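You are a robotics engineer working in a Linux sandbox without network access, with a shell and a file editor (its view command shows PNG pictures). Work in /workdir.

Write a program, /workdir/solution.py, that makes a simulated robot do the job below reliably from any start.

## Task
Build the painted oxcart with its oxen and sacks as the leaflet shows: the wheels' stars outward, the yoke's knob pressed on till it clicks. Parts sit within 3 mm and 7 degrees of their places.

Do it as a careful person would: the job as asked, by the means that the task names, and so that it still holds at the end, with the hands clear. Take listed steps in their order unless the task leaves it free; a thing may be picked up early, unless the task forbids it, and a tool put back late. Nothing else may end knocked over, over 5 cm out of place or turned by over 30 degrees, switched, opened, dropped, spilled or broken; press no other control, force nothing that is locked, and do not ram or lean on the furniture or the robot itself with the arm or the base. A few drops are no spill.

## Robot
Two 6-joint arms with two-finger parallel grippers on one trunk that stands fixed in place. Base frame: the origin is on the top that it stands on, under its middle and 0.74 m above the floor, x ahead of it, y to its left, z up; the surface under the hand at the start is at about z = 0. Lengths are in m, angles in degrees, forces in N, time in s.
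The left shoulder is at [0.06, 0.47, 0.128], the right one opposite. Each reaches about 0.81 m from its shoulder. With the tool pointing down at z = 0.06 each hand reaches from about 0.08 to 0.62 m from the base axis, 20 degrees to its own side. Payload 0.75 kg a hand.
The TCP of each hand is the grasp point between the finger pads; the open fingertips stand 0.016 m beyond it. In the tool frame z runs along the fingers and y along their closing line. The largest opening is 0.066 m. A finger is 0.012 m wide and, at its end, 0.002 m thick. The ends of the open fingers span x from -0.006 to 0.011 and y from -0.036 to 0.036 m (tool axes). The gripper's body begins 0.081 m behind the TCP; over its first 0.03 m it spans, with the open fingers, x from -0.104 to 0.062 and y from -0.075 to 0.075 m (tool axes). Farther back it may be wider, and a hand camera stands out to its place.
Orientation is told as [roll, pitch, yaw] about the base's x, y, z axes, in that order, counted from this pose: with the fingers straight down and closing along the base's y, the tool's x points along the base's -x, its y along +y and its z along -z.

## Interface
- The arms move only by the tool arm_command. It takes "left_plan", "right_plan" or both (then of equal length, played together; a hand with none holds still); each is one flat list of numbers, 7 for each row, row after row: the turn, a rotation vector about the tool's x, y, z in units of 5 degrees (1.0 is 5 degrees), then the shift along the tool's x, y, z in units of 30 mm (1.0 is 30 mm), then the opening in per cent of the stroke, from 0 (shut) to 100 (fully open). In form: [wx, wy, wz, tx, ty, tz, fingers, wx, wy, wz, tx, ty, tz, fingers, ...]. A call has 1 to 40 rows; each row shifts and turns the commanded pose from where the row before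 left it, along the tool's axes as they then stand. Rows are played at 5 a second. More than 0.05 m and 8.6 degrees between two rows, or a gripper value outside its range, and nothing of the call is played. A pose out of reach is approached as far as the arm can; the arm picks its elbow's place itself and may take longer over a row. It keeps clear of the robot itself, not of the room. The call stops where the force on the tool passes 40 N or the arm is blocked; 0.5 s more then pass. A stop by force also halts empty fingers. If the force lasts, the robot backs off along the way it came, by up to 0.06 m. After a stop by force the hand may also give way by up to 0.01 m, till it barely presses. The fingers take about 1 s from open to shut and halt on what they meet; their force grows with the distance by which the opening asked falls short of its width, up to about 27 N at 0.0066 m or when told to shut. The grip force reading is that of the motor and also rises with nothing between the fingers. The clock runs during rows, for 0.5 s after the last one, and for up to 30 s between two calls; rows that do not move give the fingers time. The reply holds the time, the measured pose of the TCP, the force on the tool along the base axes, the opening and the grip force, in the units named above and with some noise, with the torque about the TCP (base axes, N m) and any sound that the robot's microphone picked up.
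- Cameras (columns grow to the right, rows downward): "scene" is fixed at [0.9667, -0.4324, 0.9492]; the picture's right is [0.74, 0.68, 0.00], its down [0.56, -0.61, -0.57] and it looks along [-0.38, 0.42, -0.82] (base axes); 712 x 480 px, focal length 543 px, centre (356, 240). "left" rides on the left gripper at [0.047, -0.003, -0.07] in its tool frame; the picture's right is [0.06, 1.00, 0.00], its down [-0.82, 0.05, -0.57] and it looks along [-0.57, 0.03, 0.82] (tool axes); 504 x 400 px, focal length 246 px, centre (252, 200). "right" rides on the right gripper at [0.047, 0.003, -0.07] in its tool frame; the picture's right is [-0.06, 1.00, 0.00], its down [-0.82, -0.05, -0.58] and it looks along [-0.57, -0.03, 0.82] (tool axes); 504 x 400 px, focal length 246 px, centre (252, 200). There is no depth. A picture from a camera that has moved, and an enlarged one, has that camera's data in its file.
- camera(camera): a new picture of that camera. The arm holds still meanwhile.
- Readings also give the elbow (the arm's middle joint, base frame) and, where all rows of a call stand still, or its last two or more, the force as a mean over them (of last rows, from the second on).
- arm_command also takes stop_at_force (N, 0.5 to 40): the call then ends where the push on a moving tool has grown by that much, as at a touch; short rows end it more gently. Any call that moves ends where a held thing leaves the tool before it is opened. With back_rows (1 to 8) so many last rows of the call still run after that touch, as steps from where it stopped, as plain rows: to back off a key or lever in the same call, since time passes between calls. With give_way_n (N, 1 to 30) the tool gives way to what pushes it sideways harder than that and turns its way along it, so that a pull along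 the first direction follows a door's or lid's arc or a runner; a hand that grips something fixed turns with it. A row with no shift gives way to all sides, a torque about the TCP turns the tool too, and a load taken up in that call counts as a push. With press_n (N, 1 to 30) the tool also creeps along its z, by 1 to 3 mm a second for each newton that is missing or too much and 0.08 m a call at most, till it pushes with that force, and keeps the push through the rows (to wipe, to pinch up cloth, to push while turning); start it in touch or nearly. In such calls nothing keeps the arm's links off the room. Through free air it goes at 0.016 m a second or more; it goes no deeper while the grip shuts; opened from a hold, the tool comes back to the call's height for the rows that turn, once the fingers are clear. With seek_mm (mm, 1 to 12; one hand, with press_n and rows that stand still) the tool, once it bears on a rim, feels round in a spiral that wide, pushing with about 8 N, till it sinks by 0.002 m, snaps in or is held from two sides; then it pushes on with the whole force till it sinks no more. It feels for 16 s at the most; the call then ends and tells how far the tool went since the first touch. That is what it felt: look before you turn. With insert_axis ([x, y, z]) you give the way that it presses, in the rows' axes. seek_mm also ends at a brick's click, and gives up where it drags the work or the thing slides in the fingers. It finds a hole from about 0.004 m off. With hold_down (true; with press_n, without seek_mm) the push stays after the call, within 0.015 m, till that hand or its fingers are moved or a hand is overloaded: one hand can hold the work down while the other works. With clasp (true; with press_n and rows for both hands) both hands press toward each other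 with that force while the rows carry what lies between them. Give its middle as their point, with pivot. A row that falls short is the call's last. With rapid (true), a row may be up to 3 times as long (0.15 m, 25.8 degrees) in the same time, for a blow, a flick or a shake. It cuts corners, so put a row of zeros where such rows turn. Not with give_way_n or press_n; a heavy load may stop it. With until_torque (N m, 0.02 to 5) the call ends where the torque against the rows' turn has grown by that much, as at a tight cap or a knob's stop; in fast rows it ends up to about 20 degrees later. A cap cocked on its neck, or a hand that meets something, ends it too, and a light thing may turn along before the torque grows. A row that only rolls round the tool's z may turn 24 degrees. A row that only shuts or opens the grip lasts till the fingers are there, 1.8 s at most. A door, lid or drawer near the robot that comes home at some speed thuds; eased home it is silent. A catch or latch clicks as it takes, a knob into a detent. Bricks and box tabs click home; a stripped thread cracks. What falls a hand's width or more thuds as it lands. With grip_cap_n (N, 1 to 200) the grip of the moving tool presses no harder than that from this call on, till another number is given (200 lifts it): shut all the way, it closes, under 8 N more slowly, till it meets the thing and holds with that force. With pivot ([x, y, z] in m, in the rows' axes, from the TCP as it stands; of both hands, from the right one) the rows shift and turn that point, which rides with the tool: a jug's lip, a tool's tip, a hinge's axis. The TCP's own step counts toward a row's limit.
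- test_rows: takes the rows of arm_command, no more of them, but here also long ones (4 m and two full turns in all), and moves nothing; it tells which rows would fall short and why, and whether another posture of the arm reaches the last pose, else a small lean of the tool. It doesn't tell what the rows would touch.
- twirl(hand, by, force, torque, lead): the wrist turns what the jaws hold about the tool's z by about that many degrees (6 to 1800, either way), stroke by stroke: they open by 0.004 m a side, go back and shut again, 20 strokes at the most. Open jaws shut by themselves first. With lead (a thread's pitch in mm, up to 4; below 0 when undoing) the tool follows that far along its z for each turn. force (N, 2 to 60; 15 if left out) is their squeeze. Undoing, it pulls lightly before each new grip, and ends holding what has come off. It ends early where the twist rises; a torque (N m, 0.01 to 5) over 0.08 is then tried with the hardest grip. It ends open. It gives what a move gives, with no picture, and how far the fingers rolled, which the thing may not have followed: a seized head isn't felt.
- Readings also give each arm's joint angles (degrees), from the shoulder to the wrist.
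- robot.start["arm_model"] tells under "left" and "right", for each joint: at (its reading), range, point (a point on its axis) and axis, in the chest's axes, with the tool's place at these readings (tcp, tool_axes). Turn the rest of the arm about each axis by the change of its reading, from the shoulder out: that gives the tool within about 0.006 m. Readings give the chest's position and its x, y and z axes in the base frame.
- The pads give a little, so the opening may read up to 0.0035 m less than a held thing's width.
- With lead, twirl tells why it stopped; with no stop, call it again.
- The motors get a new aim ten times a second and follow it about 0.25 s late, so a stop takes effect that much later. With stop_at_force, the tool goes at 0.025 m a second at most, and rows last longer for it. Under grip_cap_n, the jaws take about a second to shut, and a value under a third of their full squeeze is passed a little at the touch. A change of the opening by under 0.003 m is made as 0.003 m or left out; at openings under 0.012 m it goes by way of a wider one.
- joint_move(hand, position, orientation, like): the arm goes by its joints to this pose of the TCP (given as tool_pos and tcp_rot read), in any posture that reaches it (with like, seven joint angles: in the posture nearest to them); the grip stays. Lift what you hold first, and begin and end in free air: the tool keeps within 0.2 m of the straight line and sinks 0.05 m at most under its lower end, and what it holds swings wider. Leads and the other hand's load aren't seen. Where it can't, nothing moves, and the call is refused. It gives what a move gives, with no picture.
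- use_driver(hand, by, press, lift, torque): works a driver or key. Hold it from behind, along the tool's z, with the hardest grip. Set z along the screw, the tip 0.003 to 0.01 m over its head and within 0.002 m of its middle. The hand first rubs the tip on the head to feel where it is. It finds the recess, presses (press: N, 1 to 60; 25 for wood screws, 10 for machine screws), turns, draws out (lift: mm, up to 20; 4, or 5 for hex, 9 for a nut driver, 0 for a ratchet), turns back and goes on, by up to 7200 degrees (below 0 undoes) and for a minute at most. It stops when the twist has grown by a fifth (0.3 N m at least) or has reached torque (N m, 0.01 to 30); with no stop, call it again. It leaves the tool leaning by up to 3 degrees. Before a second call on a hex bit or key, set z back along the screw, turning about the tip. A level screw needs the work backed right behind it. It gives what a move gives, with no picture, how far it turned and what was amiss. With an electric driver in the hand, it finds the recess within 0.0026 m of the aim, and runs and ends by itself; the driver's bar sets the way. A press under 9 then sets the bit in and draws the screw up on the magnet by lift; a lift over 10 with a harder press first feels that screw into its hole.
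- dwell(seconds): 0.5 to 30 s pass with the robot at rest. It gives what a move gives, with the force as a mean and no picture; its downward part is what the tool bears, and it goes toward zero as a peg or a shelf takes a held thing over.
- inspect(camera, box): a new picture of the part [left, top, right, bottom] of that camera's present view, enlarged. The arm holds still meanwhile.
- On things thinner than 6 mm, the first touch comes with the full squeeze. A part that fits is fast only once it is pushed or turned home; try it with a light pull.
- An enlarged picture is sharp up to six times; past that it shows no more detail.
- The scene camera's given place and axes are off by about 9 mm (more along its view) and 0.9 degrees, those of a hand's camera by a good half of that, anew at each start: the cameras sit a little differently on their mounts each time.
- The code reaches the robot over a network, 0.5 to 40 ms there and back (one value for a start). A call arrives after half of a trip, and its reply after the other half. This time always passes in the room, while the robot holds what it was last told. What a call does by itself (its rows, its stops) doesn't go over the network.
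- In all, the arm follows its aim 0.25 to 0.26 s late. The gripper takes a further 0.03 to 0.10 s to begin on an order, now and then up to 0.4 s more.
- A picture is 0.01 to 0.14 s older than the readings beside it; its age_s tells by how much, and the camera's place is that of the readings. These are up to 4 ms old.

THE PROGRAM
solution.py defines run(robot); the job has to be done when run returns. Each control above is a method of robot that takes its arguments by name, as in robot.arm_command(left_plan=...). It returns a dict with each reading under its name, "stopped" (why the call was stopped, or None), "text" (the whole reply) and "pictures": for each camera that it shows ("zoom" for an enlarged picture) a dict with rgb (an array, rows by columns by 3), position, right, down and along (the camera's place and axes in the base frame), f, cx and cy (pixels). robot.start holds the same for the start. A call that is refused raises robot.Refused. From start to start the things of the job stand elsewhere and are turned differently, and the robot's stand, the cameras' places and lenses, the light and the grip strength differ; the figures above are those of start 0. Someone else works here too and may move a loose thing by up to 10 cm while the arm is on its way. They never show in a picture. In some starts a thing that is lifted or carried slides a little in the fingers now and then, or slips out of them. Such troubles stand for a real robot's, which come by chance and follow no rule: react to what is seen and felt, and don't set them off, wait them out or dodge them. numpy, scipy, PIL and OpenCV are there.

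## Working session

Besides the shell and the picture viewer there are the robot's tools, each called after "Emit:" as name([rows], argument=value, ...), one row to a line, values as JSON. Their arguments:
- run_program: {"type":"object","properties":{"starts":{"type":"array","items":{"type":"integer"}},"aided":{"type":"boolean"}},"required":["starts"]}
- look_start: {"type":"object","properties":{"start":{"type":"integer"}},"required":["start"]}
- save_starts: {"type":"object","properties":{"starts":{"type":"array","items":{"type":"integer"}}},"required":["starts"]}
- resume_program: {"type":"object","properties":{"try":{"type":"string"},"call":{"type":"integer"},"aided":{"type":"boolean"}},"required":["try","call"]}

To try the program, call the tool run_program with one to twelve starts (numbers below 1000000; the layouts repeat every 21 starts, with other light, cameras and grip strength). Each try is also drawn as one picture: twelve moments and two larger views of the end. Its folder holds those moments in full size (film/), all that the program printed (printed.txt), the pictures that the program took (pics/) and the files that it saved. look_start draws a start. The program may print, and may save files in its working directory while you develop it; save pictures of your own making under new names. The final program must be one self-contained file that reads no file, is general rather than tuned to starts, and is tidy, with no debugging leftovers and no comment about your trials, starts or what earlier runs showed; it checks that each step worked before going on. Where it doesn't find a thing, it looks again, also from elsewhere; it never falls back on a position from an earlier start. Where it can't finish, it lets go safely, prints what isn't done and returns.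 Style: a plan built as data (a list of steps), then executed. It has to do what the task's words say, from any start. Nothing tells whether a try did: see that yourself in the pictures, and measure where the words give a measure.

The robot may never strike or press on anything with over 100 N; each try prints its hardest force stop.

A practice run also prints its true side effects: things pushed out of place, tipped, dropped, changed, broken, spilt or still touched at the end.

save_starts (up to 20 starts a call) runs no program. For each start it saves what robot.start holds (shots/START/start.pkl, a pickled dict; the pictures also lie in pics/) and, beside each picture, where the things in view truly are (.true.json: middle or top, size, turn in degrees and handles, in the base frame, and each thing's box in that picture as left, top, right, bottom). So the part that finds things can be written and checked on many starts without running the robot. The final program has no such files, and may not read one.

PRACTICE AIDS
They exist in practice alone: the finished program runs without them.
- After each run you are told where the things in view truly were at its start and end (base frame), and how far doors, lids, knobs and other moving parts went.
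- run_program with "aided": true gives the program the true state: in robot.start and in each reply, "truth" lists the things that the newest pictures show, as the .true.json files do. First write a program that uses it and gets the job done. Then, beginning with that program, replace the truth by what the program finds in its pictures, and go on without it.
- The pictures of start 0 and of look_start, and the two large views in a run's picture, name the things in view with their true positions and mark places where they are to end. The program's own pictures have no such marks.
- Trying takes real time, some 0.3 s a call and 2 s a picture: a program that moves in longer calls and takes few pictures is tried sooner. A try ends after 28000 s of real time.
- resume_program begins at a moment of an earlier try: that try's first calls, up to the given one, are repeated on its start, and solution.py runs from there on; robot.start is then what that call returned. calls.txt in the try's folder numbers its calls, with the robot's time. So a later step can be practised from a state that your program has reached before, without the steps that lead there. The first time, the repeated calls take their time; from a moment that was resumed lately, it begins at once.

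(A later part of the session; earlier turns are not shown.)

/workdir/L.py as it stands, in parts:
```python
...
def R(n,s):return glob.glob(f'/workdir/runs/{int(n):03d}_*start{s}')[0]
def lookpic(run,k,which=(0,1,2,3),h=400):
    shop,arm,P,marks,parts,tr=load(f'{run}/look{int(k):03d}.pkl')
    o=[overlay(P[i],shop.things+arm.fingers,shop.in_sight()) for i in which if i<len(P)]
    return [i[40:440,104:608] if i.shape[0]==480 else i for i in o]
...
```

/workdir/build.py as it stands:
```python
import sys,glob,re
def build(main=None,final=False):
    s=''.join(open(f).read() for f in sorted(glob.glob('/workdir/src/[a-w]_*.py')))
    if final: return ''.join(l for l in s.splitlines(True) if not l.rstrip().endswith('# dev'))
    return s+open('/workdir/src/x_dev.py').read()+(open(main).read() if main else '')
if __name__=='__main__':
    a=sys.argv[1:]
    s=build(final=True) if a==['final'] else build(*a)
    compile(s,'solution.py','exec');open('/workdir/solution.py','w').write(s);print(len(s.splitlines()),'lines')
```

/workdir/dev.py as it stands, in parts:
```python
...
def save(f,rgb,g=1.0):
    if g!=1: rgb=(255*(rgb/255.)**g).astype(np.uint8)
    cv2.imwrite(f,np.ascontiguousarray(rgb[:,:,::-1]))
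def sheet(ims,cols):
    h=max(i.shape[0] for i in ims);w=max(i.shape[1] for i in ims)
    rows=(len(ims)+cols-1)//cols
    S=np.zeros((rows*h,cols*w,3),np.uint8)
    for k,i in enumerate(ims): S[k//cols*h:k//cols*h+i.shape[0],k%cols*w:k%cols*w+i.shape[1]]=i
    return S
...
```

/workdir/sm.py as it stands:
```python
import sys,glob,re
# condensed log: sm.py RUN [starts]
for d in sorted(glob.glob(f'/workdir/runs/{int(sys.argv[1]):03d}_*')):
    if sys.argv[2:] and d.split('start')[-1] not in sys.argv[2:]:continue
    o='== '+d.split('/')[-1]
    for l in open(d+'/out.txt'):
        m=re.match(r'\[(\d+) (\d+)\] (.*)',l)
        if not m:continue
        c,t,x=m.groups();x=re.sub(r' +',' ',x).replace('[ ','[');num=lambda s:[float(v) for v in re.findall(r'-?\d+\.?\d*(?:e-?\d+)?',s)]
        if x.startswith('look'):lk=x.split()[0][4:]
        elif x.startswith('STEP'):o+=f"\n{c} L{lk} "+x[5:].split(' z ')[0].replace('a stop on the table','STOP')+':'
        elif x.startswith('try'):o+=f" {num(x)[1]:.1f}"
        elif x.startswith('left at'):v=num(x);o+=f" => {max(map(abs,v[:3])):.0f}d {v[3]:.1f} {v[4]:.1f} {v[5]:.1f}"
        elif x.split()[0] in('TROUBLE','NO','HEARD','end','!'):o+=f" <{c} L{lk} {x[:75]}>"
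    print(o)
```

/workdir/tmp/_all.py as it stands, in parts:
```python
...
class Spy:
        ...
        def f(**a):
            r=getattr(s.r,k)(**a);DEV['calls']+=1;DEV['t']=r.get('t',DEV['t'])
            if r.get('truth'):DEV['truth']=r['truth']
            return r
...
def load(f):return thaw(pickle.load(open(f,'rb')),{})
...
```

Emit:
run_program(starts=[0,1,2,3,4,5,6,7,8,10,12,18], aided=true)

```text
start 0: the program ran to its end; ended at 1978 s after 2442 calls; force stops 0; side effects: none; picture: runs/017_start0/film.png
truly, at the start (base frame, m): oxcart bed middle [0.479, 0.026, 0.056], turned 89.0 degrees; oxcart wheel middle [0.415, -0.359, 0.061], turned -89.0 degrees; linchpin middle [0.392, -0.241, 0.025], turned 144.0 degrees; grooved stake middle [0.52, -0.295, 0.045], turned 90.0 degrees; grooved stake middle [0.52, -0.235, 0.045], turned 90.0 degrees; cart side middle [0.415, -0.285, 0.034], turned -180.0 degrees; cart gate middle [0.375, -0.185, 0.04], turned 90.0 degrees; toy coffee sack middle [0.535, -0.181, 0.044], turned 7.0 degrees; white ox middle [0.651, -0.147, 0.05], turned 1.0 degrees; oxcart wheel middle [0.427, 0.467, 0.061], turned -91.0 degrees; linchpin middle [0.413, 0.316, 0.025], turned 91.0 degrees; grooved stake middle [0.528, 0.398, 0.045], turned 87.0 degrees; grooved stake middle [0.525, 0.338, 0.045], turned 87.0 degrees; cart side middle [0.423, 0.394, 0.034], turned 177.0 degrees; cart gate middle [0.377, 0.296, 0.04], turned 87.0 degrees; toy coffee sack middle [0.417, 0.157, 0.023], turned -178.0 degrees
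truly, at the end (base frame, m): oxcart bed middle [0.414, 0.014, 0.056], turned 90.0 degrees; oxcart wheel middle [0.338, -0.049, 0.068], turned 180.0 degrees; linchpin middle [0.338, -0.065, 0.074], turned 165.0 degrees; grooved stake middle [0.397, -0.026, 0.112], turned 179.0 degrees; grooved stake middle [0.281, -0.026, 0.112], turned -179.0 degrees; cart side middle [0.339, -0.026, 0.116], turned 0.0 degrees; cart gate middle [0.281, 0.014, 0.122], turned 89.0 degrees; toy coffee sack middle [0.312, 0.014, 0.126], turned 38.0 degrees; white ox middle [0.501, -0.027, 0.057], turned 90.0 degrees; oxcart wheel middle [0.339, 0.078, 0.069], turned 180.0 degrees; linchpin middle [0.339, 0.094, 0.074], turned 8.0 degrees; grooved stake middle [0.397, 0.054, 0.112], turned -1.0 degrees; grooved stake middle [0.281, 0.054, 0.112], turned 90.0 degrees; cart side middle [0.339, 0.054, 0.116], turned 180.0 degrees; cart gate middle [0.397, 0.013, 0.122], turned 90.0 degrees; toy coffee sack middle [0.366, 0.013, 0.126], turned 160.0 degrees
Not done: knob.

start 1: the program ran to its end; ended at 781 s after 859 calls; force stops 0; side effects: none; picture: runs/017_start1/film.png
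truly, at the start (base frame, m): oxcart bed middle [0.512, -0.006, 0.056], turned 88.0 degrees; oxcart wheel middle [0.417, -0.414, 0.061], turned -92.0 degrees; linchpin middle [0.434, -0.284, 0.025], turned 4.0 degrees; grooved stake middle [0.523, -0.353, 0.045], turned 89.0 degrees; grooved stake middle [0.524, -0.293, 0.045], turned 89.0 degrees; cart side middle [0.418, -0.341, 0.034], turned 179.0 degrees; cart gate middle [0.38, -0.24, 0.04], turned 89.0 degrees; toy coffee sack middle [0.456, -0.217, 0.044], turned -159.0 degrees; white ox middle [0.597, -0.219, 0.05], turned -57.0 degrees; oxcart wheel middle [0.422, 0.402, 0.061], turned -87.0 degrees; linchpin middle [0.485, 0.446, 0.015], turned -55.0 degrees; grooved stake middle [0.53, 0.342, 0.045], turned 92.0 degrees; grooved stake middle [0.532, 0.282, 0.045], turned 92.0 degrees; cart side middle [0.425, 0.328, 0.034], turned -178.0 degrees; cart gate middle [0.389, 0.227, 0.04], turned 92.0 degrees; toy coffee sack middle [0.476, 0.266, 0.044], turned 65.0 degrees
truly, at the end (base frame, m): oxcart bed middle [0.437, 0.001, 0.056], turned 96.0 degrees; oxcart wheel middle [0.37, -0.07, 0.068], turned 6.0 degrees; linchpin middle [0.37, -0.093, 0.022], turned 88.0 degrees; grooved stake middle [0.523, -0.353, 0.045], turned 89.0 degrees; grooved stake middle [0.524, -0.293, 0.045], turned 89.0 degrees; cart side middle [0.418, -0.341, 0.034], turned 179.0 degrees; cart gate middle [0.38, -0.24, 0.04], turned 89.0 degrees; toy coffee sack middle [0.456, -0.217, 0.044], turned -159.0 degrees; white ox middle [0.597, -0.219, 0.05], turned -57.0 degrees; oxcart wheel middle [0.355, 0.056, 0.069], turned 9.0 degrees; linchpin middle [0.353, 0.072, 0.074], turned -49.0 degrees; grooved stake middle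 [0.53, 0.342, 0.045], turned 92.0 degrees; grooved stake middle [0.532, 0.282, 0.045], turned 92.0 degrees; cart side middle [0.425, 0.328, 0.034], turned -178.0 degrees; cart gate middle [0.389, 0.227, 0.04], turned 92.0 degrees; toy coffee sack middle [0.476, 0.266, 0.044], turned 65.0 degrees
le "solution.py", line 2137, in keep_at
    if DEV["tr"]: self.troubled = True; DEV["troubles"] = DEV.get("troubles", 0) + 1; assert DEV["troubles"] < 12; continue  # dev
                                                                                             ^^^^^^^^^^^^^^^^^^^^
AssertionError

start 2: the program ran to its end; ended at 504 s after 510 calls; force stops 0; side effects: cart pin0 is still touched; picture: runs/017_start2/film.png
truly, at the start (base frame, m): oxcart bed middle [0.494, 0.015, 0.056], turned 87.0 degrees; oxcart wheel middle [0.395, -0.409, 0.061], turned -96.0 degrees; linchpin middle [0.546, -0.366, 0.025], turned -16.0 degrees; grooved stake middle [0.506, -0.358, 0.045], turned 83.0 degrees; grooved stake middle [0.513, -0.299, 0.045], turned 83.0 degrees; cart side middle [0.403, -0.336, 0.034], turned 173.0 degrees; cart gate middle [0.375, -0.232, 0.04], turned 83.0 degrees; toy coffee sack middle [0.502, -0.191, 0.044], turned 8.0 degrees; white ox middle [0.646, -0.209, 0.05], turned 176.0 degrees; oxcart wheel middle [0.416, 0.41, 0.061], turned -90.0 degrees; linchpin middle [0.486, 0.154, 0.015], turned 167.0 degrees; grooved stake middle [0.523, 0.35, 0.045], turned 92.0 degrees; grooved stake middle [0.525, 0.29, 0.045], turned 92.0 degrees; cart side middle [0.418, 0.336, 0.034], turned -178.0 degrees; cart gate middle [0.381, 0.235, 0.04], turned 92.0 degrees; toy coffee sack middle [0.655, 0.294, 0.044], turned 142.0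 degrees
truly, at the end (base frame, m): oxcart bed middle [0.442, 0.025, 0.056], turned 88.0 degrees; oxcart wheel middle [0.365, -0.037, 0.068], turned 178.0 degrees; linchpin middle [0.544, -0.367, 0.06], turned -14.0 degrees; grooved stake middle [0.506, -0.358, 0.045], turned 83.0 degrees; grooved stake middle [0.513, -0.299, 0.045], turned 83.0 degrees; cart side middle [0.403, -0.336, 0.034], turned 173.0 degrees; cart gate middle [0.375, -0.232, 0.04], turned 83.0 degrees; toy coffee sack middle [0.502, -0.191, 0.044], turned 8.0 degrees; white ox middle [0.646, -0.209, 0.05], turned 176.0 degrees; oxcart wheel middle [0.369, 0.091, 0.069], turned 178.0 degrees; linchpin middle [0.369, 0.107, 0.074], turned 60.0 degrees; grooved stake middle [0.523, 0.35, 0.045], turned 92.0 degrees; grooved stake middle [0.525, 0.29, 0.045], turned 92.0 degrees; cart side middle [0.418, 0.336, 0.034], turned -178.0 degrees; cart gate middle [0.381, 0.235, 0.04], turned 92.0 degrees; toy coffee sack middle [0.655, 0.294, 0.044], turned 142.0 degrees
le "solution.py", line 2137, in keep_at
    if DEV["tr"]: self.troubled = True; DEV["troubles"] = DEV.get("troubles", 0) + 1; assert DEV["troubles"] < 12; continue  # dev
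                                                                                             ^^^^^^^^^^^^^^^^^^^^
AssertionError

start 3: the program ran to its end; ended at 2422 s after 2916 calls; force stops 0; side effects: none; picture: runs/017_start3/film.png
truly, at the start (base frame, m): oxcart bed middle [0.505, -0.018, 0.056], turned 91.0 degrees; oxcart wheel middle [0.415, -0.408, 0.061], turned -91.0 degrees; linchpin middle [0.339, -0.376, 0.015], turned 36.0 degrees; grooved stake middle [0.52, -0.345, 0.045], turned 90.0 degrees; grooved stake middle [0.52, -0.285, 0.045], turned 90.0 degrees; cart side middle [0.415, -0.335, 0.034], turned -180.0 degrees; cart gate middle [0.375, -0.235, 0.04], turned 90.0 degrees; toy coffee sack middle [0.469, -0.178, 0.044], turned 6.0 degrees; white ox middle [0.569, -0.187, 0.05], turned -130.0 degrees; oxcart wheel middle [0.434, 0.414, 0.061], turned -92.0 degrees; linchpin middle [0.451, 0.23, 0.025], turned -103.0 degrees; grooved stake middle [0.535, 0.345, 0.045], turned 87.0 degrees; grooved stake middle [0.532, 0.285, 0.045], turned 87.0 degrees; cart side middle [0.43, 0.341, 0.034], turned 177.0 degrees; cart gate middle [0.384, 0.243, 0.04], turned 87.0 degrees; toy coffee sack middle [0.612, 0.288, 0.044], turned -93.0 degrees
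truly, at the end (base frame, m): oxcart bed middle [0.438, -0.02, 0.056], turned 84.0 degrees; oxcart wheel middle [0.357, -0.076, 0.069], turned 174.0 degrees; grooved stake middle [0.418, -0.058, 0.112], turned 173.0 degrees; grooved stake middle [0.302, -0.047, 0.112], turned 174.0 degrees; cart side middle [0.36, -0.052, 0.116], turned 175.0 degrees; cart gate middle [0.422, -0.018, 0.122], turned 84.0 degrees; toy coffee sack middle [0.389, -0.015, 0.126], turned 125.0 degrees; white ox middle [0.521, -0.068, 0.057], turned 84.0 degrees; oxcart wheel middle [0.37, 0.05, 0.068], turned -6.0 degrees; linchpin middle [0.372, 0.067, 0.074], turned -156.0 degrees; grooved stake middle [0.31, 0.033, 0.112], turned -6.0 degrees; grooved stake middle [0.426, 0.022, 0.112], turned -6.0 degrees; cart side middle [0.368, 0.027, 0.116], turned 175.0 degrees; cart gate middle [0.306, -0.008, 0.122], turned 84.0 degrees; toy coffee sack middle [0.339, -0.009, 0.126], turned -140.0 degrees; black ox middle [0.53, 0.01, 0.057], turned 84.0 degrees
Not done: knob.

start 4: the program ran to its end; ended at 2414 s after 2918 calls; force stops 0; side effects: none; picture: runs/017_start4/film.png
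truly, at the start (base frame, m): oxcart bed middle [0.476, 0.036, 0.056], turned 87.0 degrees; oxcart wheel middle [0.399, -0.365, 0.061], turned -88.0 degrees; linchpin middle [0.337, -0.318, 0.025], turned -94.0 degrees; grooved stake middle [0.5, -0.296, 0.045], turned 93.0 degrees; grooved stake middle [0.497, -0.236, 0.045], turned 93.0 degrees; cart side middle [0.395, -0.291, 0.034], turned -177.0 degrees; cart gate middle [0.35, -0.194, 0.04], turned 93.0 degrees; toy coffee sack middle [0.436, -0.209, 0.044], turned 37.0 degrees; white ox middle [0.573, -0.159, 0.05], turned -169.0 degrees; oxcart wheel middle [0.408, 0.457, 0.061], turned -83.0 degrees; linchpin middle [0.635, 0.279, 0.025], turned -167.0 degrees; grooved stake middle [0.521, 0.407, 0.045], turned 97.0 degrees; grooved stake middle [0.528, 0.348, 0.045], turned 97.0 degrees; cart side middle [0.418, 0.384, 0.034], turned -173.0 degrees; cart gate middle [0.39, 0.28, 0.04], turned 97.0 degrees; toy coffee sack middle [0.464, 0.317, 0.044], turned 94.0 degrees
truly, at the end (base frame, m): oxcart bed middle [0.419, 0.016, 0.056], turned 86.0 degrees; oxcart wheel middle [0.34, -0.042, 0.068], turned 176.0 degrees; linchpin middle [0.339, -0.058, 0.074], turned -87.0 degrees; grooved stake middle [0.399, -0.022, 0.112], turned 174.0 degrees; grooved stake middle [0.283, -0.015, 0.112], turned 175.0 degrees; cart side middle [0.342, -0.019, 0.116], turned -4.0 degrees; cart gate middle [0.286, 0.026, 0.122], turned 86.0 degrees; toy coffee sack middle [0.316, 0.023, 0.126], turned 53.0 degrees; white ox middle [0.503, -0.029, 0.057], turned 87.0 degrees; oxcart wheel middle [0.348, 0.086, 0.068], turned 176.0 degrees; grooved stake middle [0.404, 0.058, 0.112], turned -4.0 degrees; grooved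 stake middle [0.289, 0.065, 0.112], turned -4.0 degrees; cart side middle [0.346, 0.061, 0.116], turned 176.0 degrees; cart gate middle [0.402, 0.018, 0.122], turned 86.0 degrees; toy coffee sack middle [0.372, 0.019, 0.126], turned 72.0 degrees; black ox middle [0.509, 0.05, 0.057], turned 86.0 degrees
Not done: knob.

start 5: the program ran to its end; ended at 2556 s after 3025 calls; force stops 3, the hardest at 41 N; side effects: none; picture: runs/017_start5/film.png
truly, at the start (base frame, m): oxcart bed middle [0.478, 0.02, 0.056], turned -96.0 degrees; oxcart wheel middle [0.351, -0.388, 0.061], turned -101.0 degrees; linchpin middle [0.436, -0.377, 0.025], turned 76.0 degrees; grooved stake middle [0.464, -0.341, 0.045], turned 81.0 degrees; grooved stake middle [0.474, -0.282, 0.045], turned 81.0 degrees; cart side middle [0.362, -0.315, 0.034], turned 171.0 degrees; cart gate middle [0.338, -0.21, 0.04], turned 81.0 degrees; toy coffee sack middle [0.425, -0.209, 0.044], turned 131.0 degrees; white ox middle [0.529, -0.181, 0.05], turned -158.0 degrees; oxcart wheel middle [0.415, 0.409, 0.061], turned -90.0 degrees; linchpin middle [0.602, 0.414, 0.025], turned 118.0 degrees; grooved stake middle [0.52, 0.345, 0.045], turned 90.0 degrees; grooved stake middle [0.52, 0.285, 0.045], turned 90.0 degrees; cart side middle [0.415, 0.335, 0.034], turned -180.0 degrees; cart gate middle [0.375, 0.235, 0.04], turned 90.0 degrees; toy coffee sack middle [0.499, 0.185, 0.044], turned 67.0 degrees
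truly, at the end (base frame, m): oxcart bed middle [0.407, 0.06, 0.056], turned -96.0 degrees; oxcart wheel middle [0.475, -0.012, 0.068], turned 174.0 degrees; grooved stake middle [0.536, 0.007, 0.112], turned 84.0 degrees; grooved stake middle [0.42, 0.018, 0.112], turned 174.0 degrees; cart side middle [0.478, 0.012, 0.116], turned -6.0 degrees; cart gate middle [0.424, 0.057, 0.122], turned -95.0 degrees; toy coffee sack middle [0.458, 0.054, 0.126], turned 18.0 degrees; white ox middle [0.324, 0.107, 0.057], turned -96.0 degrees; oxcart wheel middle [0.488, 0.116, 0.068], turned -6.0 degrees; linchpin middle [0.489, 0.132, 0.074], turned 29.0 degrees; grooved stake middle [0.428, 0.098, 0.112], turned -6.0 degrees; grooved stake middle [0.543, 0.086, 0.112], turned 174.0 degrees; cart side middle [0.486, 0.091, 0.116], turned -6.0 degrees; cart gate middle [0.539, 0.046, 0.122], turned 85.0 degrees; toy coffee sack middle [0.506, 0.046, 0.126], turned 2.0 degrees; black ox middle [0.315, 0.029, 0.057], turned -96.0 degrees
Not done: knob.

start 6: the program ran to its end; ended at 2419 s after 2961 calls; force stops 0; side effects: none; picture: runs/017_start6/film.png
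truly, at the start (base frame, m): oxcart bed middle [0.497, 0.018, 0.056], turned 91.0 degrees; oxcart wheel middle [0.415, -0.409, 0.061], turned -91.0 degrees; linchpin middle [0.557, -0.342, 0.025], turned 54.0 degrees; grooved stake middle [0.52, -0.345, 0.045], turned 90.0 degrees; grooved stake middle [0.52, -0.285, 0.045], turned 90.0 degrees; cart side middle [0.415, -0.335, 0.034], turned -180.0 degrees; cart gate middle [0.375, -0.235, 0.04], turned 90.0 degrees; toy coffee sack middle [0.474, -0.189, 0.044], turned 87.0 degrees; white ox middle [0.598, -0.174, 0.05], turned 143.0 degrees; oxcart wheel middle [0.436, 0.409, 0.061], turned -92.0 degrees; linchpin middle [0.65, 0.408, 0.025], turned -76.0 degrees; grooved stake middle [0.539, 0.344, 0.045], turned 89.0 degrees; grooved stake middle [0.538, 0.284, 0.045], turned 89.0 degrees; cart side middle [0.434, 0.336, 0.034], turned 179.0 degrees; cart gate middle [0.393, 0.236, 0.04], turned 89.0 degrees; toy coffee sack middle [0.594, 0.397, 0.044], turned 84.0 degrees
truly, at the end (base frame, m): oxcart bed middle [0.412, 0.02, 0.056], turned 86.0 degrees; oxcart wheel middle [0.333, -0.037, 0.068], turned 176.0 degrees; grooved stake middle [0.393, -0.019, 0.112], turned 175.0 degrees; grooved stake middle [0.277, -0.009, 0.112], turned 175.0 degrees; cart side middle [0.335, -0.014, 0.116], turned -5.0 degrees; cart gate middle [0.281, 0.031, 0.122], turned 86.0 degrees; toy coffee sack middle [0.314, 0.029, 0.126], turned 139.0 degrees; white ox middle [0.497, -0.026, 0.057], turned 86.0 degrees; oxcart wheel middle [0.343, 0.09, 0.069], turned 176.0 degrees; linchpin middle [0.344, 0.105, 0.074], turned 176.0 degrees; grooved stake middle [0.399, 0.062, 0.112], turned -4.0 degrees; grooved stake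 middle [0.283, 0.071, 0.112], turned -4.0 degrees; cart side middle [0.341, 0.066, 0.116], turned 175.0 degrees; cart gate middle [0.396, 0.021, 0.122], turned 86.0 degrees; toy coffee sack middle [0.366, 0.023, 0.126], turned 61.0 degrees; black ox middle [0.503, 0.053, 0.057], turned 86.0 degrees
Not done: knob.

start 7: the program ran to its end; ended at 2625 s after 2996 calls; force stops 1, the hardest at 40 N; side effects: none; picture: runs/017_start7/film.png
truly, at the start (base frame, m): oxcart bed middle [0.489, 0.018, 0.056], turned 88.0 degrees; oxcart wheel middle [0.411, -0.419, 0.061], turned -87.0 degrees; linchpin middle [0.543, -0.338, 0.025], turned 61.0 degrees; grooved stake middle [0.512, -0.349, 0.045], turned 93.0 degrees; grooved stake middle [0.509, -0.29, 0.045], turned 93.0 degrees; cart side middle [0.407, -0.345, 0.034], turned -177.0 degrees; cart gate middle [0.361, -0.248, 0.04], turned 93.0 degrees; toy coffee sack middle [0.427, -0.207, 0.044], turned -43.0 degrees; white ox middle [0.609, -0.178, 0.05], turned -166.0 degrees; oxcart wheel middle [0.407, 0.387, 0.061], turned -85.0 degrees; linchpin middle [0.612, 0.387, 0.025], turned -145.0 degrees; grooved stake middle [0.519, 0.337, 0.045], turned 97.0 degrees; grooved stake middle [0.526, 0.278, 0.045], turned 97.0 degrees; cart side middle [0.416, 0.314, 0.034], turned -173.0 degrees; cart gate middle [0.389, 0.21, 0.04], turned 97.0 degrees; toy coffee sack middle [0.626, 0.292, 0.044], turned 18.0 degrees
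truly, at the end (base frame, m): oxcart bed middle [0.425, -0.011, 0.056], turned 87.0 degrees; oxcart wheel middle [0.347, -0.07, 0.068], turned 177.0 degrees; grooved stake middle [0.406, -0.05, 0.112], turned 177.0 degrees; grooved stake middle [0.29, -0.043, 0.112], turned 177.0 degrees; cart side middle [0.348, -0.046, 0.116], turned 177.0 degrees; cart gate middle [0.293, -0.003, 0.122], turned 87.0 degrees; toy coffee sack middle [0.322, -0.003, 0.126], turned -9.0 degrees; white ox middle [0.51, -0.055, 0.057], turned 87.0 degrees; oxcart wheel middle [0.354, 0.057, 0.068], turned 177.0 degrees; linchpin middle [0.355, 0.073, 0.074], turned -55.0 degrees; grooved stake middle [0.41, 0.03, 0.112], turned -3.0 degrees; grooved stake middle [0.294, 0.037, 0.112], turned -3.0 degrees; cart side middle [0.352, 0.033, 0.116], turned 177.0 degrees; cart gate middle [0.408, -0.009, 0.122], turned 87.0 degrees; toy coffee sack middle [0.376, -0.006, 0.126], turned -21.0 degrees; black ox middle [0.515, 0.025, 0.057], turned 87.0 degrees
Not done: knob.

start 8: the program ran to its end; ended at 448 s after 481 calls; force stops 0; side effects: cart pin1 is still touched; picture: runs/017_start8/film.png
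truly, at the start (base frame, m): oxcart bed middle [0.435, 0.067, 0.056], turned -91.0 degrees; oxcart wheel middle [0.368, -0.356, 0.061], turned -93.0 degrees; grooved stake middle [0.473, -0.292, 0.045], turned 90.0 degrees; grooved stake middle [0.472, -0.232, 0.045], turned 90.0 degrees; cart side middle [0.368, -0.283, 0.034], turned -180.0 degrees; cart gate middle [0.327, -0.183, 0.04], turned 90.0 degrees; toy coffee sack middle [0.408, -0.211, 0.044], turned 103.0 degrees; white ox middle [0.504, -0.117, 0.05], turned 31.0 degrees; oxcart wheel middle [0.364, 0.459, 0.061], turned -87.0 degrees; linchpin middle [0.415, 0.495, 0.015], turned -20.0 degrees; grooved stake middle [0.47, 0.397, 0.045], turned 91.0 degrees; grooved stake middle [0.471, 0.337, 0.045], turned 91.0 degrees; cart side middle [0.365, 0.385, 0.034], turned -179.0 degrees; cart gate middle [0.327, 0.285, 0.04], turned 91.0 degrees; toy coffee sack middle [0.419, 0.215, 0.044], turned -59.0 degrees; black ox middle [0.541, 0.263, 0.05], turned 91.0 degrees
truly, at the end (base frame, m): oxcart bed middle [0.416, 0.069, 0.056], turned -90.0 degrees; oxcart wheel middle [0.491, 0.003, 0.069], turned 180.0 degrees; linchpin middle [0.456, -0.323, 0.025], turned 123.0 degrees; grooved stake middle [0.473, -0.292, 0.045], turned 90.0 degrees; grooved stake middle [0.472, -0.232, 0.045], turned 90.0 degrees; cart side middle [0.368, -0.283, 0.034], turned -180.0 degrees; cart gate middle [0.327, -0.183, 0.04], turned 90.0 degrees; toy coffee sack middle [0.408, -0.211, 0.044], turned 103.0 degrees; white ox middle [0.504, -0.117, 0.05], turned 31.0 degrees; oxcart wheel middle [0.491, 0.132, 0.069], turned 0.0 degrees; linchpin middle [0.414, 0.495, 0.048], turned -20.0 degrees; grooved stake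 middle [0.47, 0.397, 0.045], turned 91.0 degrees; grooved stake middle [0.471, 0.337, 0.045], turned 91.0 degrees; cart side middle [0.365, 0.385, 0.034], turned -179.0 degrees; cart gate middle [0.327, 0.285, 0.04], turned 91.0 degrees; toy coffee sack middle [0.419, 0.215, 0.044], turned -59.0 degrees
le "solution.py", line 2137, in keep_at
    if DEV["tr"]: self.troubled = True; DEV["troubles"] = DEV.get("troubles", 0) + 1; assert DEV["troubles"] < 12; continue  # dev
                                                                                             ^^^^^^^^^^^^^^^^^^^^
AssertionError

start 10: the program ran to its end; ended at 2252 s after 2711 calls; force stops 0; side effects: none; picture: runs/017_start10/film.png
truly, at the start (base frame, m): oxcart bed middle [0.498, -0.014, 0.056], turned 93.0 degrees; oxcart wheel middle [0.39, -0.385, 0.061], turned -99.0 degrees; linchpin middle [0.477, -0.283, 0.025], turned 109.0 degrees; grooved stake middle [0.503, -0.339, 0.045], turned 81.0 degrees; grooved stake middle [0.513, -0.279, 0.045], turned 81.0 degrees; cart side middle [0.401, -0.313, 0.034], turned 171.0 degrees; cart gate middle [0.377, -0.208, 0.04], turned 81.0 degrees; toy coffee sack middle [0.491, -0.165, 0.044], turned 16.0 degrees; white ox middle [0.609, -0.204, 0.05], turned -134.0 degrees; oxcart wheel middle [0.41, 0.383, 0.061], turned -91.0 degrees; linchpin middle [0.58, 0.414, 0.025], turned -127.0 degrees; grooved stake middle [0.517, 0.322, 0.045], turned 91.0 degrees; grooved stake middle [0.518, 0.262, 0.045], turned 91.0 degrees; cart side middle [0.412, 0.31, 0.034], turned -179.0 degrees; cart gate middle [0.374, 0.209, 0.04], turned 91.0 degrees; toy coffee sack middle [0.638, 0.381, 0.044], turned 4.0 degrees
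truly, at the end (base frame, m): oxcart bed middle [0.437, -0.019, 0.056], turned 86.0 degrees; oxcart wheel middle [0.358, -0.08, 0.069], turned 176.0 degrees; grooved stake middle [0.418, -0.059, 0.112], turned 177.0 degrees; grooved stake middle [0.302, -0.052, 0.112], turned 176.0 degrees; cart side middle [0.361, -0.055, 0.116], turned 177.0 degrees; cart gate middle [0.421, -0.018, 0.122], turned 86.0 degrees; toy coffee sack middle [0.39, -0.017, 0.126], turned 50.0 degrees; white ox middle [0.523, -0.064, 0.057], turned 86.0 degrees; oxcart wheel middle [0.366, 0.049, 0.068], turned -2.0 degrees; linchpin middle [0.367, 0.065, 0.074], turned 150.0 degrees; grooved stake middle [0.307, 0.028, 0.112], turned -3.0 degrees; grooved stake middle [0.423, 0.022, 0.112], turned -3.0 degrees; cart side middle [0.366, 0.024, 0.116], turned -3.0 degrees; cart gate middle [0.305, -0.012, 0.122], turned 86.0 degrees; toy coffee sack middle [0.338, -0.011, 0.126], turned -58.0 degrees; black ox middle [0.528, 0.014, 0.057], turned 86.0 degrees
Not done: knob.

start 12: the program ran to its end; ended at 2468 s after 3016 calls; force stops 0; side effects: none; picture: runs/017_start12/film.png
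truly, at the start (base frame, m): oxcart bed middle [0.498, 0.082, 0.056], turned 92.0 degrees; oxcart wheel middle [0.391, -0.352, 0.061], turned -95.0 degrees; linchpin middle [0.496, -0.356, 0.027], turned 86.0 degrees; grooved stake middle [0.501, -0.296, 0.045], turned 86.0 degrees; grooved stake middle [0.505, -0.237, 0.045], turned 86.0 degrees; cart side middle [0.397, -0.279, 0.034], turned 176.0 degrees; cart gate middle [0.364, -0.176, 0.04], turned 86.0 degrees; toy coffee sack middle [0.445, -0.202, 0.044], turned 72.0 degrees; white ox middle [0.583, -0.137, 0.05], turned -9.0 degrees; oxcart wheel middle [0.387, 0.455, 0.061], turned -76.0 degrees; linchpin middle [0.585, 0.499, 0.025], turned -118.0 degrees; grooved stake middle [0.504, 0.419, 0.045], turned 104.0 degrees; grooved stake middle [0.518, 0.361, 0.045], turned 104.0 degrees; cart side middle [0.404, 0.384, 0.034], turned -166.0 degrees; cart gate middle [0.389, 0.277, 0.04], turned 104.0 degrees; toy coffee sack middle [0.532, 0.192, 0.025], turned -56.0 degrees
truly, at the end (base frame, m): oxcart bed middle [0.431, 0.02, 0.056], turned 82.0 degrees; oxcart wheel middle [0.348, -0.032, 0.068], turned 172.0 degrees; linchpin middle [0.346, -0.048, 0.074], turned -177.0 degrees; grooved stake middle [0.294, 0.0, 0.112], turned 172.0 degrees; grooved stake middle [0.409, -0.017, 0.112], turned 172.0 degrees; cart side middle [0.352, -0.008, 0.116], turned -8.0 degrees; cart gate middle [0.301, 0.04, 0.122], turned 82.0 degrees; toy coffee sack middle [0.335, 0.035, 0.126], turned 116.0 degrees; white ox middle [0.512, -0.032, 0.057], turned 82.0 degrees; oxcart wheel middle [0.366, 0.095, 0.069], turned 172.0 degrees; grooved stake middle [0.42, 0.062, 0.112], turned -8.0 degrees; grooved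 stake middle [0.306, 0.079, 0.112], turned -8.0 degrees; cart side middle [0.363, 0.071, 0.116], turned 172.0 degrees; cart gate middle [0.415, 0.023, 0.122], turned 82.0 degrees; toy coffee sack middle [0.384, 0.028, 0.126], turned -90.0 degrees; black ox middle [0.524, 0.047, 0.057], turned 82.0 degrees
Not done: knob.

start 18: the program ran to its end; ended at 2374 s after 2752 calls; force stops 0; side effects: none; picture: runs/017_start18/film.png
truly, at the start (base frame, m): oxcart bed middle [0.494, -0.004, 0.056], turned 85.0 degrees; oxcart wheel middle [0.38, -0.408, 0.061], turned -95.0 degrees; linchpin middle [0.484, -0.381, 0.025], turned -86.0 degrees; grooved stake middle [0.489, -0.351, 0.045], turned 86.0 degrees; grooved stake middle [0.493, -0.292, 0.045], turned 86.0 degrees; cart side middle [0.385, -0.335, 0.034], turned 176.0 degrees; cart gate middle [0.352, -0.232, 0.04], turned 86.0 degrees; toy coffee sack middle [0.416, -0.175, 0.044], turned 35.0 degrees; white ox middle [0.582, -0.214, 0.05], turned -63.0 degrees; oxcart wheel middle [0.408, 0.398, 0.061], turned -91.0 degrees; linchpin middle [0.566, 0.375, 0.025], turned 19.0 degrees; grooved stake middle [0.515, 0.337, 0.045], turned 92.0 degrees; grooved stake middle [0.516, 0.277, 0.045], turned 92.0 degrees; cart side middle [0.41, 0.324, 0.034], turned -178.0 degrees; cart gate middle [0.373, 0.223, 0.04], turned 92.0 degrees; toy coffee sack middle [0.618, 0.31, 0.044], turned 72.0 degrees
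truly, at the end (base frame, m): oxcart bed middle [0.42, -0.035, 0.056], turned 82.0 degrees; oxcart wheel middle [0.337, -0.088, 0.068], turned 172.0 degrees; linchpin middle [0.335, -0.104, 0.074], turned -49.0 degrees; grooved stake middle [0.283, -0.056, 0.112], turned 172.0 degrees; grooved stake middle [0.398, -0.072, 0.112], turned 82.0 degrees; cart side middle [0.341, -0.064, 0.116], turned 172.0 degrees; cart gate middle [0.289, -0.016, 0.122], turned 82.0 degrees; toy coffee sack middle [0.32, -0.019, 0.126], turned -60.0 degrees; white ox middle [0.501, -0.087, 0.057], turned 82.0 degrees; oxcart wheel middle [0.354, 0.039, 0.068], turned -8.0 degrees; grooved stake middle [0.408, 0.007, 0.112], turned -8.0 degrees; grooved stake middle [0.293, 0.023, 0.112], turned -8.0 degrees; cart side middle [0.35, 0.015, 0.116], turned 172.0 degrees; cart gate middle [0.403, -0.032, 0.122], turned 83.0 degrees; toy coffee sack middle [0.376, -0.024, 0.126], turned 64.0 degrees; black ox middle [0.512, -0.007, 0.057], turned 82.0 degrees
Not done: knob.
```

```bash
cd /workdir; grep -l click runs/017_*/out.txt; grep -h HEARD runs/017_*/out.txt | cut -c1-200 | head; grep -n -A32 "STEP PRESS" runs/017_start4/out.txt | head -50 | cut -c1-170; ls runs/017_start4 | grep -v -E "^(look|at)"; cat runs/017_start4/printed.txt | tail
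```

```text
[1272 1195] HEARD stopped in row 4 (right hand): the held thing left the tool; the commanded pose is now the measured one []
[404 399] HEARD stopped in row 15 (left hand): the held thing left the tool; the commanded pose is now the measured one []
[1727 1630] HEARD stopped in row 1 (left hand): the held thing left the tool; the commanded pose is now the measured one []
[1435 1361] HEARD stopped in row 1 (right hand): the force on the tool passed its limit at 40 N (the readings are from after the stop); the commanded pose is now the measured one []
[1488 1418] HEARD stopped in row 3 (right hand): the force on the tool passed its limit at 40 N (the readings are from after the stop); the commanded pose is now the measured one []
[1509 1439] HEARD stopped in row 4 (right hand): the force on the tool passed its limit at 41 N (the readings are from after the stop); the commanded pose is now the measured one []
[470 496] HEARD stopped in row 6 (left hand): the force on the tool passed its limit at 40 N (the readings are from after the stop); the commanded pose is now the measured one []
[1683 1648] HEARD stopped in row 4 (left hand): the held thing left the tool; the commanded pose is now the measured one []
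987:[2002 1828] STEP PRESS knob left 2.13 551.04 z [ 0.5  -0.42 -0.75]
988-[2007 1832] look225 left dtool [-0.05  0.05 -0.11 -0.83  1.26  0.83] share 0.91 0.89 knob 0.88/0.73
989-[2008 1836]   touch [ 0.55  0.91 22.36]
990-[2009 1837]   touch [ 0.88  0.23 15.12]
991-[2013 1837] look226 left dtool [-0.02 -0.06 -0.01 -0.24  0.02  0.04] share 0.84 0.88 knob 0.77/0.73
992-[2014 1839]   touch [0.68 0.68 8.55]
993-[2015 1840]   touch [-0.32  0.48  3.86]
994-[2016 1841]   touch [-0.53  0.02  1.66]
995-[2017 1842]   touch [-0.44 -0.07  1.65]
996-[2018 1842]   press 3 [1.45 2.01 1.36] [ 0.2   0.25  0.04  3.   -4.1   5.6 ]
997-[2019 1843]   press 6 [4.47 3.22 0.42] [-0.1  -0.15  0.02 -1.7   3.    4.  ]
998-[2023 1843] look227 left dtool [ 0.02  0.04 -0.   -0.05 -0.02 -0.05] share 0.81 0.88 knob 0.79/0.75
999-[2023 1843] ! pressed 9 [4.41 3.21 0.37]
1000-[2031 1849] look228 left dtool [-0.02 -0.01 -0.03  0.16 -0.03  0.25] share 0.91 0.89 knob 0.86/0.75
1001:[2034 1849] STEP PRESS knob left 2.13 550.97 z [ 0.5  -0.42 -0.75]
1002-[2039 1851] look229 left dtool [-0.02  0.06 -0.04 -0.34 -0.08  0.16] share 0.91 0.89 knob 0.86/0.74
1003-[2040 1855]   touch [-0.62 -0.69 20.11]
1004-[2041 1856]   touch [-0.6  -1.18 13.2 ]
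1005-[2045 1856] look230 left dtool [-0.02 -0.07  0.02  0.06  0.4  -0.13] share 0.82 0.88 knob 0.77/0.74
1006-[2046 1858]   touch [-0.5  -0.78  6.92]
1007-[2047 1859]   touch [1.07 0.73 3.76]
1008-[2048 1860]   touch [ 0.61 -0.78  1.8 ]
1009-[2049 1861]   touch [ 0.89 -1.31  1.72]
1010-[2050 1862]   press 3 [ 0.05 -2.06  1.81] [ 0.27  0.18  0.07 -2.9   5.4   2.9 ]
1011-[2051 1862]   press 6 [-0.49  0.47  1.1 ] [ -0.3   -0.26  -0.03   8.8  -12.8   10.7 ]
1012-[2052 1863]   press 9 [ -4.52 -13.46   3.65] [ 0.27  0.24  0.05 -9.2   9.    0.1 ]
1013-[2056 1863] look231 left dtool [-0.02 -0.01 -0.1   0.11 -1.02  1.1 ] share 0.74 0.88 knob 0.64/0.79
1014-[2056 1863] ! pressed 12 [ -4.41 -14.49   4.75]
1015-[2064 1869] look232 left dtool [ 0.    0.06  0.03 -0.22  0.84 -0.91] share 0.88 0.89 knob 0.85/0.75
1016:[2067 1869] STEP PRESS knob left 2.13 551.04 z [ 0.5  -0.42 -0.75]
1017-[2072 1871] look233 left dtool [-0.01  0.04 -0.01 -0.07  0.37 -0.34] share 0.88 0.89 knob 0.84/0.67
1018-[2073 1875]   touch [ 0.18  0.93 25.  ]
1019-[2074 1876]   touch [ 0.13  0.39 10.34]
1020-[2078 1876] look234 left dtool [ 0.01 -0.12 -0.05 -0.11 -0.07  0.16] share 0.8 0.88 knob 0.74/0.71
1021-[2079 1879]   touch [0.41 0.23 5.74]
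1022-[2080 1879]   touch [0.39 1.1  2.18]
1023-[2081 1880]   touch [0.5  1.06 2.09]
1024-[2082 1881]   touch [0.4  0.45 1.5 ]
1025-[2083 1882]   press 3 [ 0.8  -2.44  3.12] [ 0.19  0.23  0.01 -0.4   2.    1.7 ]
1026-[2084 1882]   press 6 [ 0.22 -1.24  0.99] [-0.38 -0.15 -0.01 -1.7  -0.3   5.2 ]
1027-[2085 1883]   press 9 [-0.58 -0.86  0.8 ] [-0.29 -0.34 -0.06  0.1   3.5   7.1 ]
1028-[2086 1884]   press 12 [-0.45  1.63  0.27] [-0.47 -0.1  -0.06  3.   -7.1  13.2 ]
1029-[2087 1884]   press 15 [ 0.22 -0.02  0.68] [ 0.24  0.17  0.06  5.7  -0.4  16.3 ]
1030-[2088 1885]   press 18 [ 10.5   14.8  -14.78] [-0.21 -0.19 -0.06  2.2  -0.3   2.3 ]
1031-[2092 1885] catch up [111.  72.  81.  66.  65.  78.  58.  76.  64.  67.  62.  56.  86.]
1032-[2092 1885] look235 left dtool [-0.03  0.05 -0.04  2.62 -1.03 -1.25] share 0.11 0.86 knob 0.36/0.84
1033-[2092 1885] ! pressed 21 [ 10.5   14.8  -14.78]
1034-[2100 1893] look236 left dtool [-0.08  0.03 -0.11 -0.18  0.19  0.32] share 0.44 0.84 knob 0.84/0.73
1035:[2103 1893] STEP PRESS knob left 2.11 550.47 z [ 0.5  -0.42 -0.75]
1036-[2108 1896] look237 left dtool [-0.1   0.01 -0.09 -0.24  0.19 -0.13] share 0.47 0.84 knob 0.86/0.72
calls.txt
end.pkl
film
film.png
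out.txt
pics
printed.txt
solution.py
trace.txt
Not done: knob.
```

```bash
cd /workdir && ./py sm.py 17 1 2 8 | sed 's/<[0-9]* L[0-9]* ! push \([a-z]*\)[^>]*>/<p\1>/g' | cut -c1-260; for s in 0 3 4 5 6 7 10 12 18; do grep -m1 "STEP PRESS" runs/017_start$s/out.txt; done; ./py - <<'E'
from L import *
ims=lookpic(R(17,4),225,(2,3))+lookpic(R(17,4),227,(2,3))
shop,arm,P,marks,parts,tr=load(R(17,18)+'/'+sorted(f for f in os.listdir(R(17,18)) if f.startswith('look'))[-1])
ims+=[P[2].rgb[40:440,104:608],P[3].rgb]
save('tmp/m1.png',sheet([cv2.resize(i,None,fx=.8,fy=.8) for i in ims],3))
E
```

```text
== 017_start1 <pleaflet> <pbed> <pbed>
200 L21 GET left wheel L 0.36:
219 L24 PUT left wheel L 0.29: 0.2 => 1d 0.9 0.2 1.4
271 L29 GET right wheel R 0.26:
290 L32 PUT right wheel R 0.4: 28.2 -0.7 => 0d 0.7 0.2 1.7
359 L38 GET left linchpin L 0.52:
381 L41 PUT left linchpin L 0.51: 9.3 <409 L44 TROUBLE the linchpin can't be set in from this grip>
415 L44 PUT left linchpin L 1.24: 2.5 <464 L48 ! lost linchpin> <464 L48 TROUBLE the linchpin isn't where it should be>
480 L49 GET left linchpin L 1.66:
505 L52 PUT left linchpin L 1.25: 16.8 3.6 <546 L57 ! lost linchpin> <546 L57 TROUBLE the linchpin isn't where it should be>
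562 L58 GET left linchpin L 6.48:
587 L61 PUT left linchpin L 2.22: -3.7 => 2d 0.0 -0.2 1.2
639 L65 GET right linchpin R 0.64:
661 L68 PUT right linchpin R 1.2: 14.3 16.5 22.3 17.8 4.1 <738 L76 ! lost linchpin> <738 L76 TROUBLE the linchpin isn't where it should be>
808 L80 GET right linchpin R 3.6: <808 L80 TROUBLE the right arm has no clear way>
816 L80 GET right linchpin R 4.6: <816 L80 TROUBLE the right arm has no clear way>
824 L80 GET right linchpin R 5.16: <824 L80 TROUBLE the right arm has no clear way>
831 L80 GET right linchpin R 5.6: <831 L80 TROUBLE the right arm has no clear way>
838 L80 GET right linchpin R 6.16: <838 L80 TROUBLE the right arm has no clear way>
846 L80 GET right linchpin R 6.6: <846 L80 TROUBLE the right arm has no clear way>
852 L80 GET right linchpin R 7.16: <852 L80 TROUBLE the right arm has no clear way>
858 L80 GET right linchpin R 7.6: <858 L80 TROUBLE the right arm has no clear way> <858 L80 ! crash Traceback (most recent call last):> <859 L80 end 1242.99>
== 017_start2 <pleaflet> <pbed> <pbed>
193 L21 GET left wheel L 0.26:
216 L24 PUT left wheel L 0.22: 0.6 => 0d 0.7 0.5 1.8
265 L29 GET right wheel R 0.4:
284 L32 PUT right wheel R 0.55: 1.0 -0.1 => 0d 0.2 0.8 2.2
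350 L38 GET left linchpin L 0.89:
375 L41 PUT left linchpin L 0.99: 10.3 <404 L44 HEARD stopped in row 15 (left hand): the held thing left the tool; the comm> <404 L44 TROUBLE the left arm was stopped: stopped in row 15 (left hand): the held t> <404 L44 ! lost linchpin> <418 L45 ! lost linchpi
454 L47 GET left linchpin STOP linchpin R 11.15: <479 L50 TROUBLE there is no way to move the part> <482 L50 TROUBLE there is no way to move the part> <485 L50 TROUBLE there is no way to move the part> <488 L50 TROUBLE there is no way to move the part> <491 L5
== 017_start8 <pleaflet> <pleaflet> <pbed>
210 L21 GET left wheel R 1.51:
233 L24 PUT left wheel R 2.17: 2.2 1.6 0.9 => 0d -0.4 1.8 1.1
321 L31 GET right wheel L 0.33:
340 L34 PUT right wheel L 0.48: 33.4 35.2 36.1 1.1 => 0d -1.1 -1.1 2.7
425 L43 GET left linchpin STOP linchpin L 8.83: <447 L46 TROUBLE there is no way to move the part> <450 L46 TROUBLE there is no way to move the part> <453 L46 TROUBLE there is no way to move the part> <456 L46 TROUBLE there is no way to move the part> <459 L46
[1542 1446] STEP PRESS knob left 1.99 548.16 z [ 0.5  -0.42 -0.75]
[2024 1885] STEP PRESS knob right 2.12 551.18 z [ 0.5   0.42 -0.75]
[2002 1828] STEP PRESS knob left 2.13 551.04 z [ 0.5  -0.42 -0.75]
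[2125 2003] STEP PRESS knob left 0.03 503.24 z [ 0.07 -0.06 -1.  ]
[2054 1866] STEP PRESS knob left 1.91 545.32 z [ 0.5  -0.42 -0.75]
[2148 2087] STEP PRESS knob right 1.93 546.56 z [ 0.5   0.42 -0.75]
[1790 1658] STEP PRESS knob right 2.2 552.71 z [ 0.5   0.42 -0.75]
[2096 1888] STEP PRESS knob right 2.68 559.71 z [ 0.5   0.42 -0.75]
[1879 1794] STEP PRESS knob right 1.71 531.85 z [ 0.5   0.42 -0.75]
```

View /workdir/tmp/m1.png

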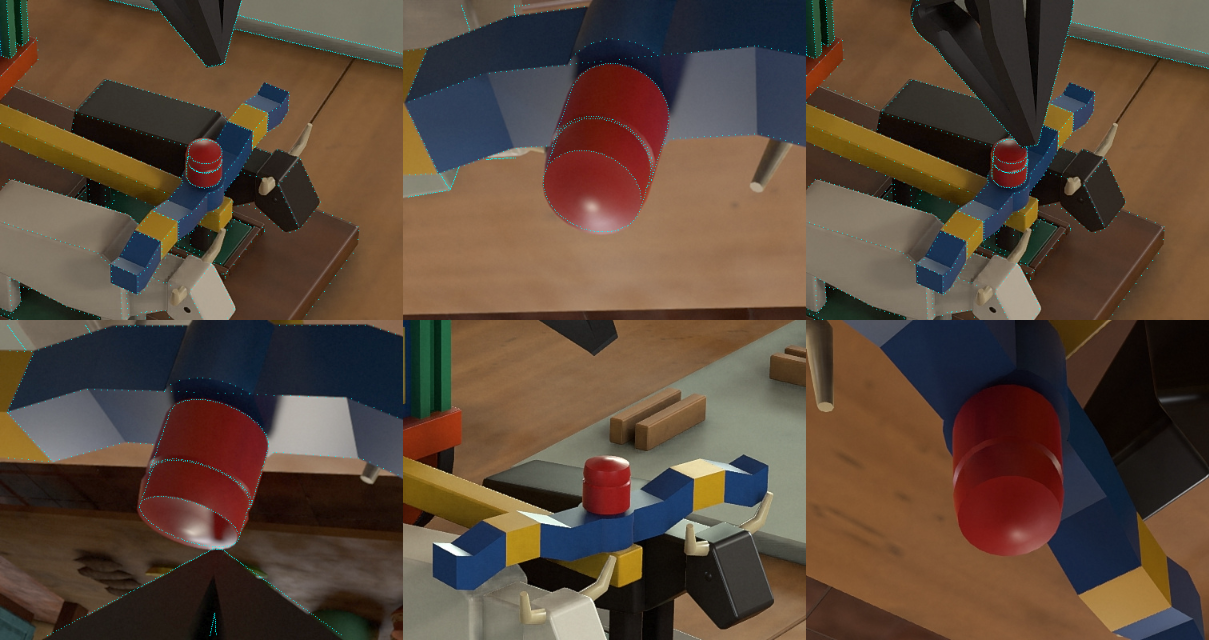

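```bash
cd /workdir && grep -h "! pressed" runs/017_start5/out.txt | awk '{printf "%s ",$5}'; echo; for s in 0 3 4 6 7 10 12 18; do grep -h "! pressed" runs/017_start$s/out.txt | awk '{printf "%s ",$5}'; echo; done; grep -A40 -m1 "STEP PRESS" runs/017_start5/out.txt | grep -E "press" | head -16| cut -c1-150; grep -h "left at" runs/017_start{0,3,4,5,6,7,10,12,18}/out.txt -n | awk -F: '{a[NR]=$0} END{}' ; for s in 0 3 4 5 6 7 10 12 18; do grep "left at" runs/017_start$s/out.txt | tail -2 | tr '\n' ' '; echo; done
```

```text
6 9 15 9 6 9 9 9 9 9 6 6 6 6 15 9 12 9 9 15 9 9 15 9 9 6 12 6 
6 6 6 6 6 12 21 6 6 9 9 6 24 6 9 12 12 9 6 6 9 12 18 6 6 12 6 6 
15 6 6 6 6 6 15 6 6 6 6 6 6 27 6 6 6 12 9 6 6 6 6 12 6 6 15 6 
9 12 21 6 12 6 9 6 6 6 6 6 6 9 6 6 6 9 6 9 12 9 15 6 6 15 6 6 
9 9 6 21 6 18 18 15 6 6 6 6 12 15 6 15 24 6 6 6 6 6 6 9 6 6 6 18 
6 9 6 9 6 6 6 6 6 6 9 9 6 9 6 6 9 6 6 12 6 15 6 9 21 6 
9 6 6 6 6 9 9 9 15 6 6 6 6 12 21 6 6 9 15 6 6 9 6 6 6 6 9 6 
6 6 9 12 6 18 6 6 6 6 9 6 6 12 6 6 15 21 6 6 12 6 6 9 6 6 6 6 
6 21 9 6 12 12 12 6 9 21 6 6 15 6 12 21 9 6 6 6 6 27 21 15 
[2141 2017]   press 3 [ 3.4  -5.46  2.73] [ 0.26  0.23 -0.01 -5.1   6.6  -1.9 ]
[2145 2017] ! pressed 6 [ 3.78 -5.54  3.11]
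[2172 2036]   press 3 [-0.49 -1.15  0.3 ] [ 0.24  0.2   0.01 -5.3  11.8   0.  ]
[2173 2036]   press 6 [-3.89  7.17 -0.58] [ -0.36  -0.26   0.01   3.7  -10.    13.8 ]
[2177 2036] ! pressed 9 [-3.9   7.3  -0.66]
[2204 2056]   press 3 [-0.39  1.81  0.42] [-0.33 -0.11  0.   -2.3   1.8   3.7 ]
[2205 2056]   press 6 [-0.5   2.04  0.3 ] [ 0.11 -0.1  -0.03  4.6  -7.3   9.4 ]
[2206 2057]   press 9 [ 1.23 -0.74  0.61] [ 0.29  0.25 -0.02 -6.5  10.1   3.5 ]
[2207 2058]   press 12 [-2.39  5.88 -0.89] [ -0.38  -0.31   0.01   7.4  -13.4   17.6 ]
[1474 1390] left at [-0.18 -0.74  0.17 -0.08 -0.62  0.01] [1539 1446] left at [ 1.52  0.78 -0.09 -0.08  0.07  1.81] 
[1954 1827] left at [-0.11 -0.79  0.17 -0.75 -0.44 -0.22] [2021 1885] left at [ 1.67 -1.6  -0.07  0.81 -0.02  1.99] 
[1929 1768] left at [-0.11 -0.99 -0.4  -0.6  -0.21  0.03] [1999 1828] left at [ 0.6   1.29 -0.19  0.01 -0.28  1.98] 
[2052 1945] left at [ 0.04  0.44 -0.11 -0.56 -0.15  0.57] [2122 2003] left at [-0.69 -1.95  0.23  0.32  0.01  1.2 ] 
[1987 1810] left at [-0.29 -0.44  0.02 -0.32 -0.01 -0.27] [2051 1866] left at [ 1.44  0.63  0.31 -0.55  0.3   2.23] 
[2038 1989] left at [-2.97 -7.69 -0.08  3.08 -0.99 -1.79] [2145 2087] left at [3.85 0.03 0.13 0.1  0.11 1.87] 
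[1718 1594] left at [-0.31 -0.81  0.31 -0.59 -0.28 -0.73] [1787 1658] left at [ 1.54  0.3   0.06 -0.63  0.42  2.12] 
[2018 1824] left at [-0.05  0.01  0.33  0.36 -0.13  0.25] [2093 1888] left at [ 1.66 -0.53 -0.08 -0.23 -0.29  2.44] 
[2370 2118] left at [-1.22  0.06  0.68 -1.15  1.23  0.23] [2447 2170] left at [-1.66 -0.8  -0.57  0.17 -0.45  0.98] 
```

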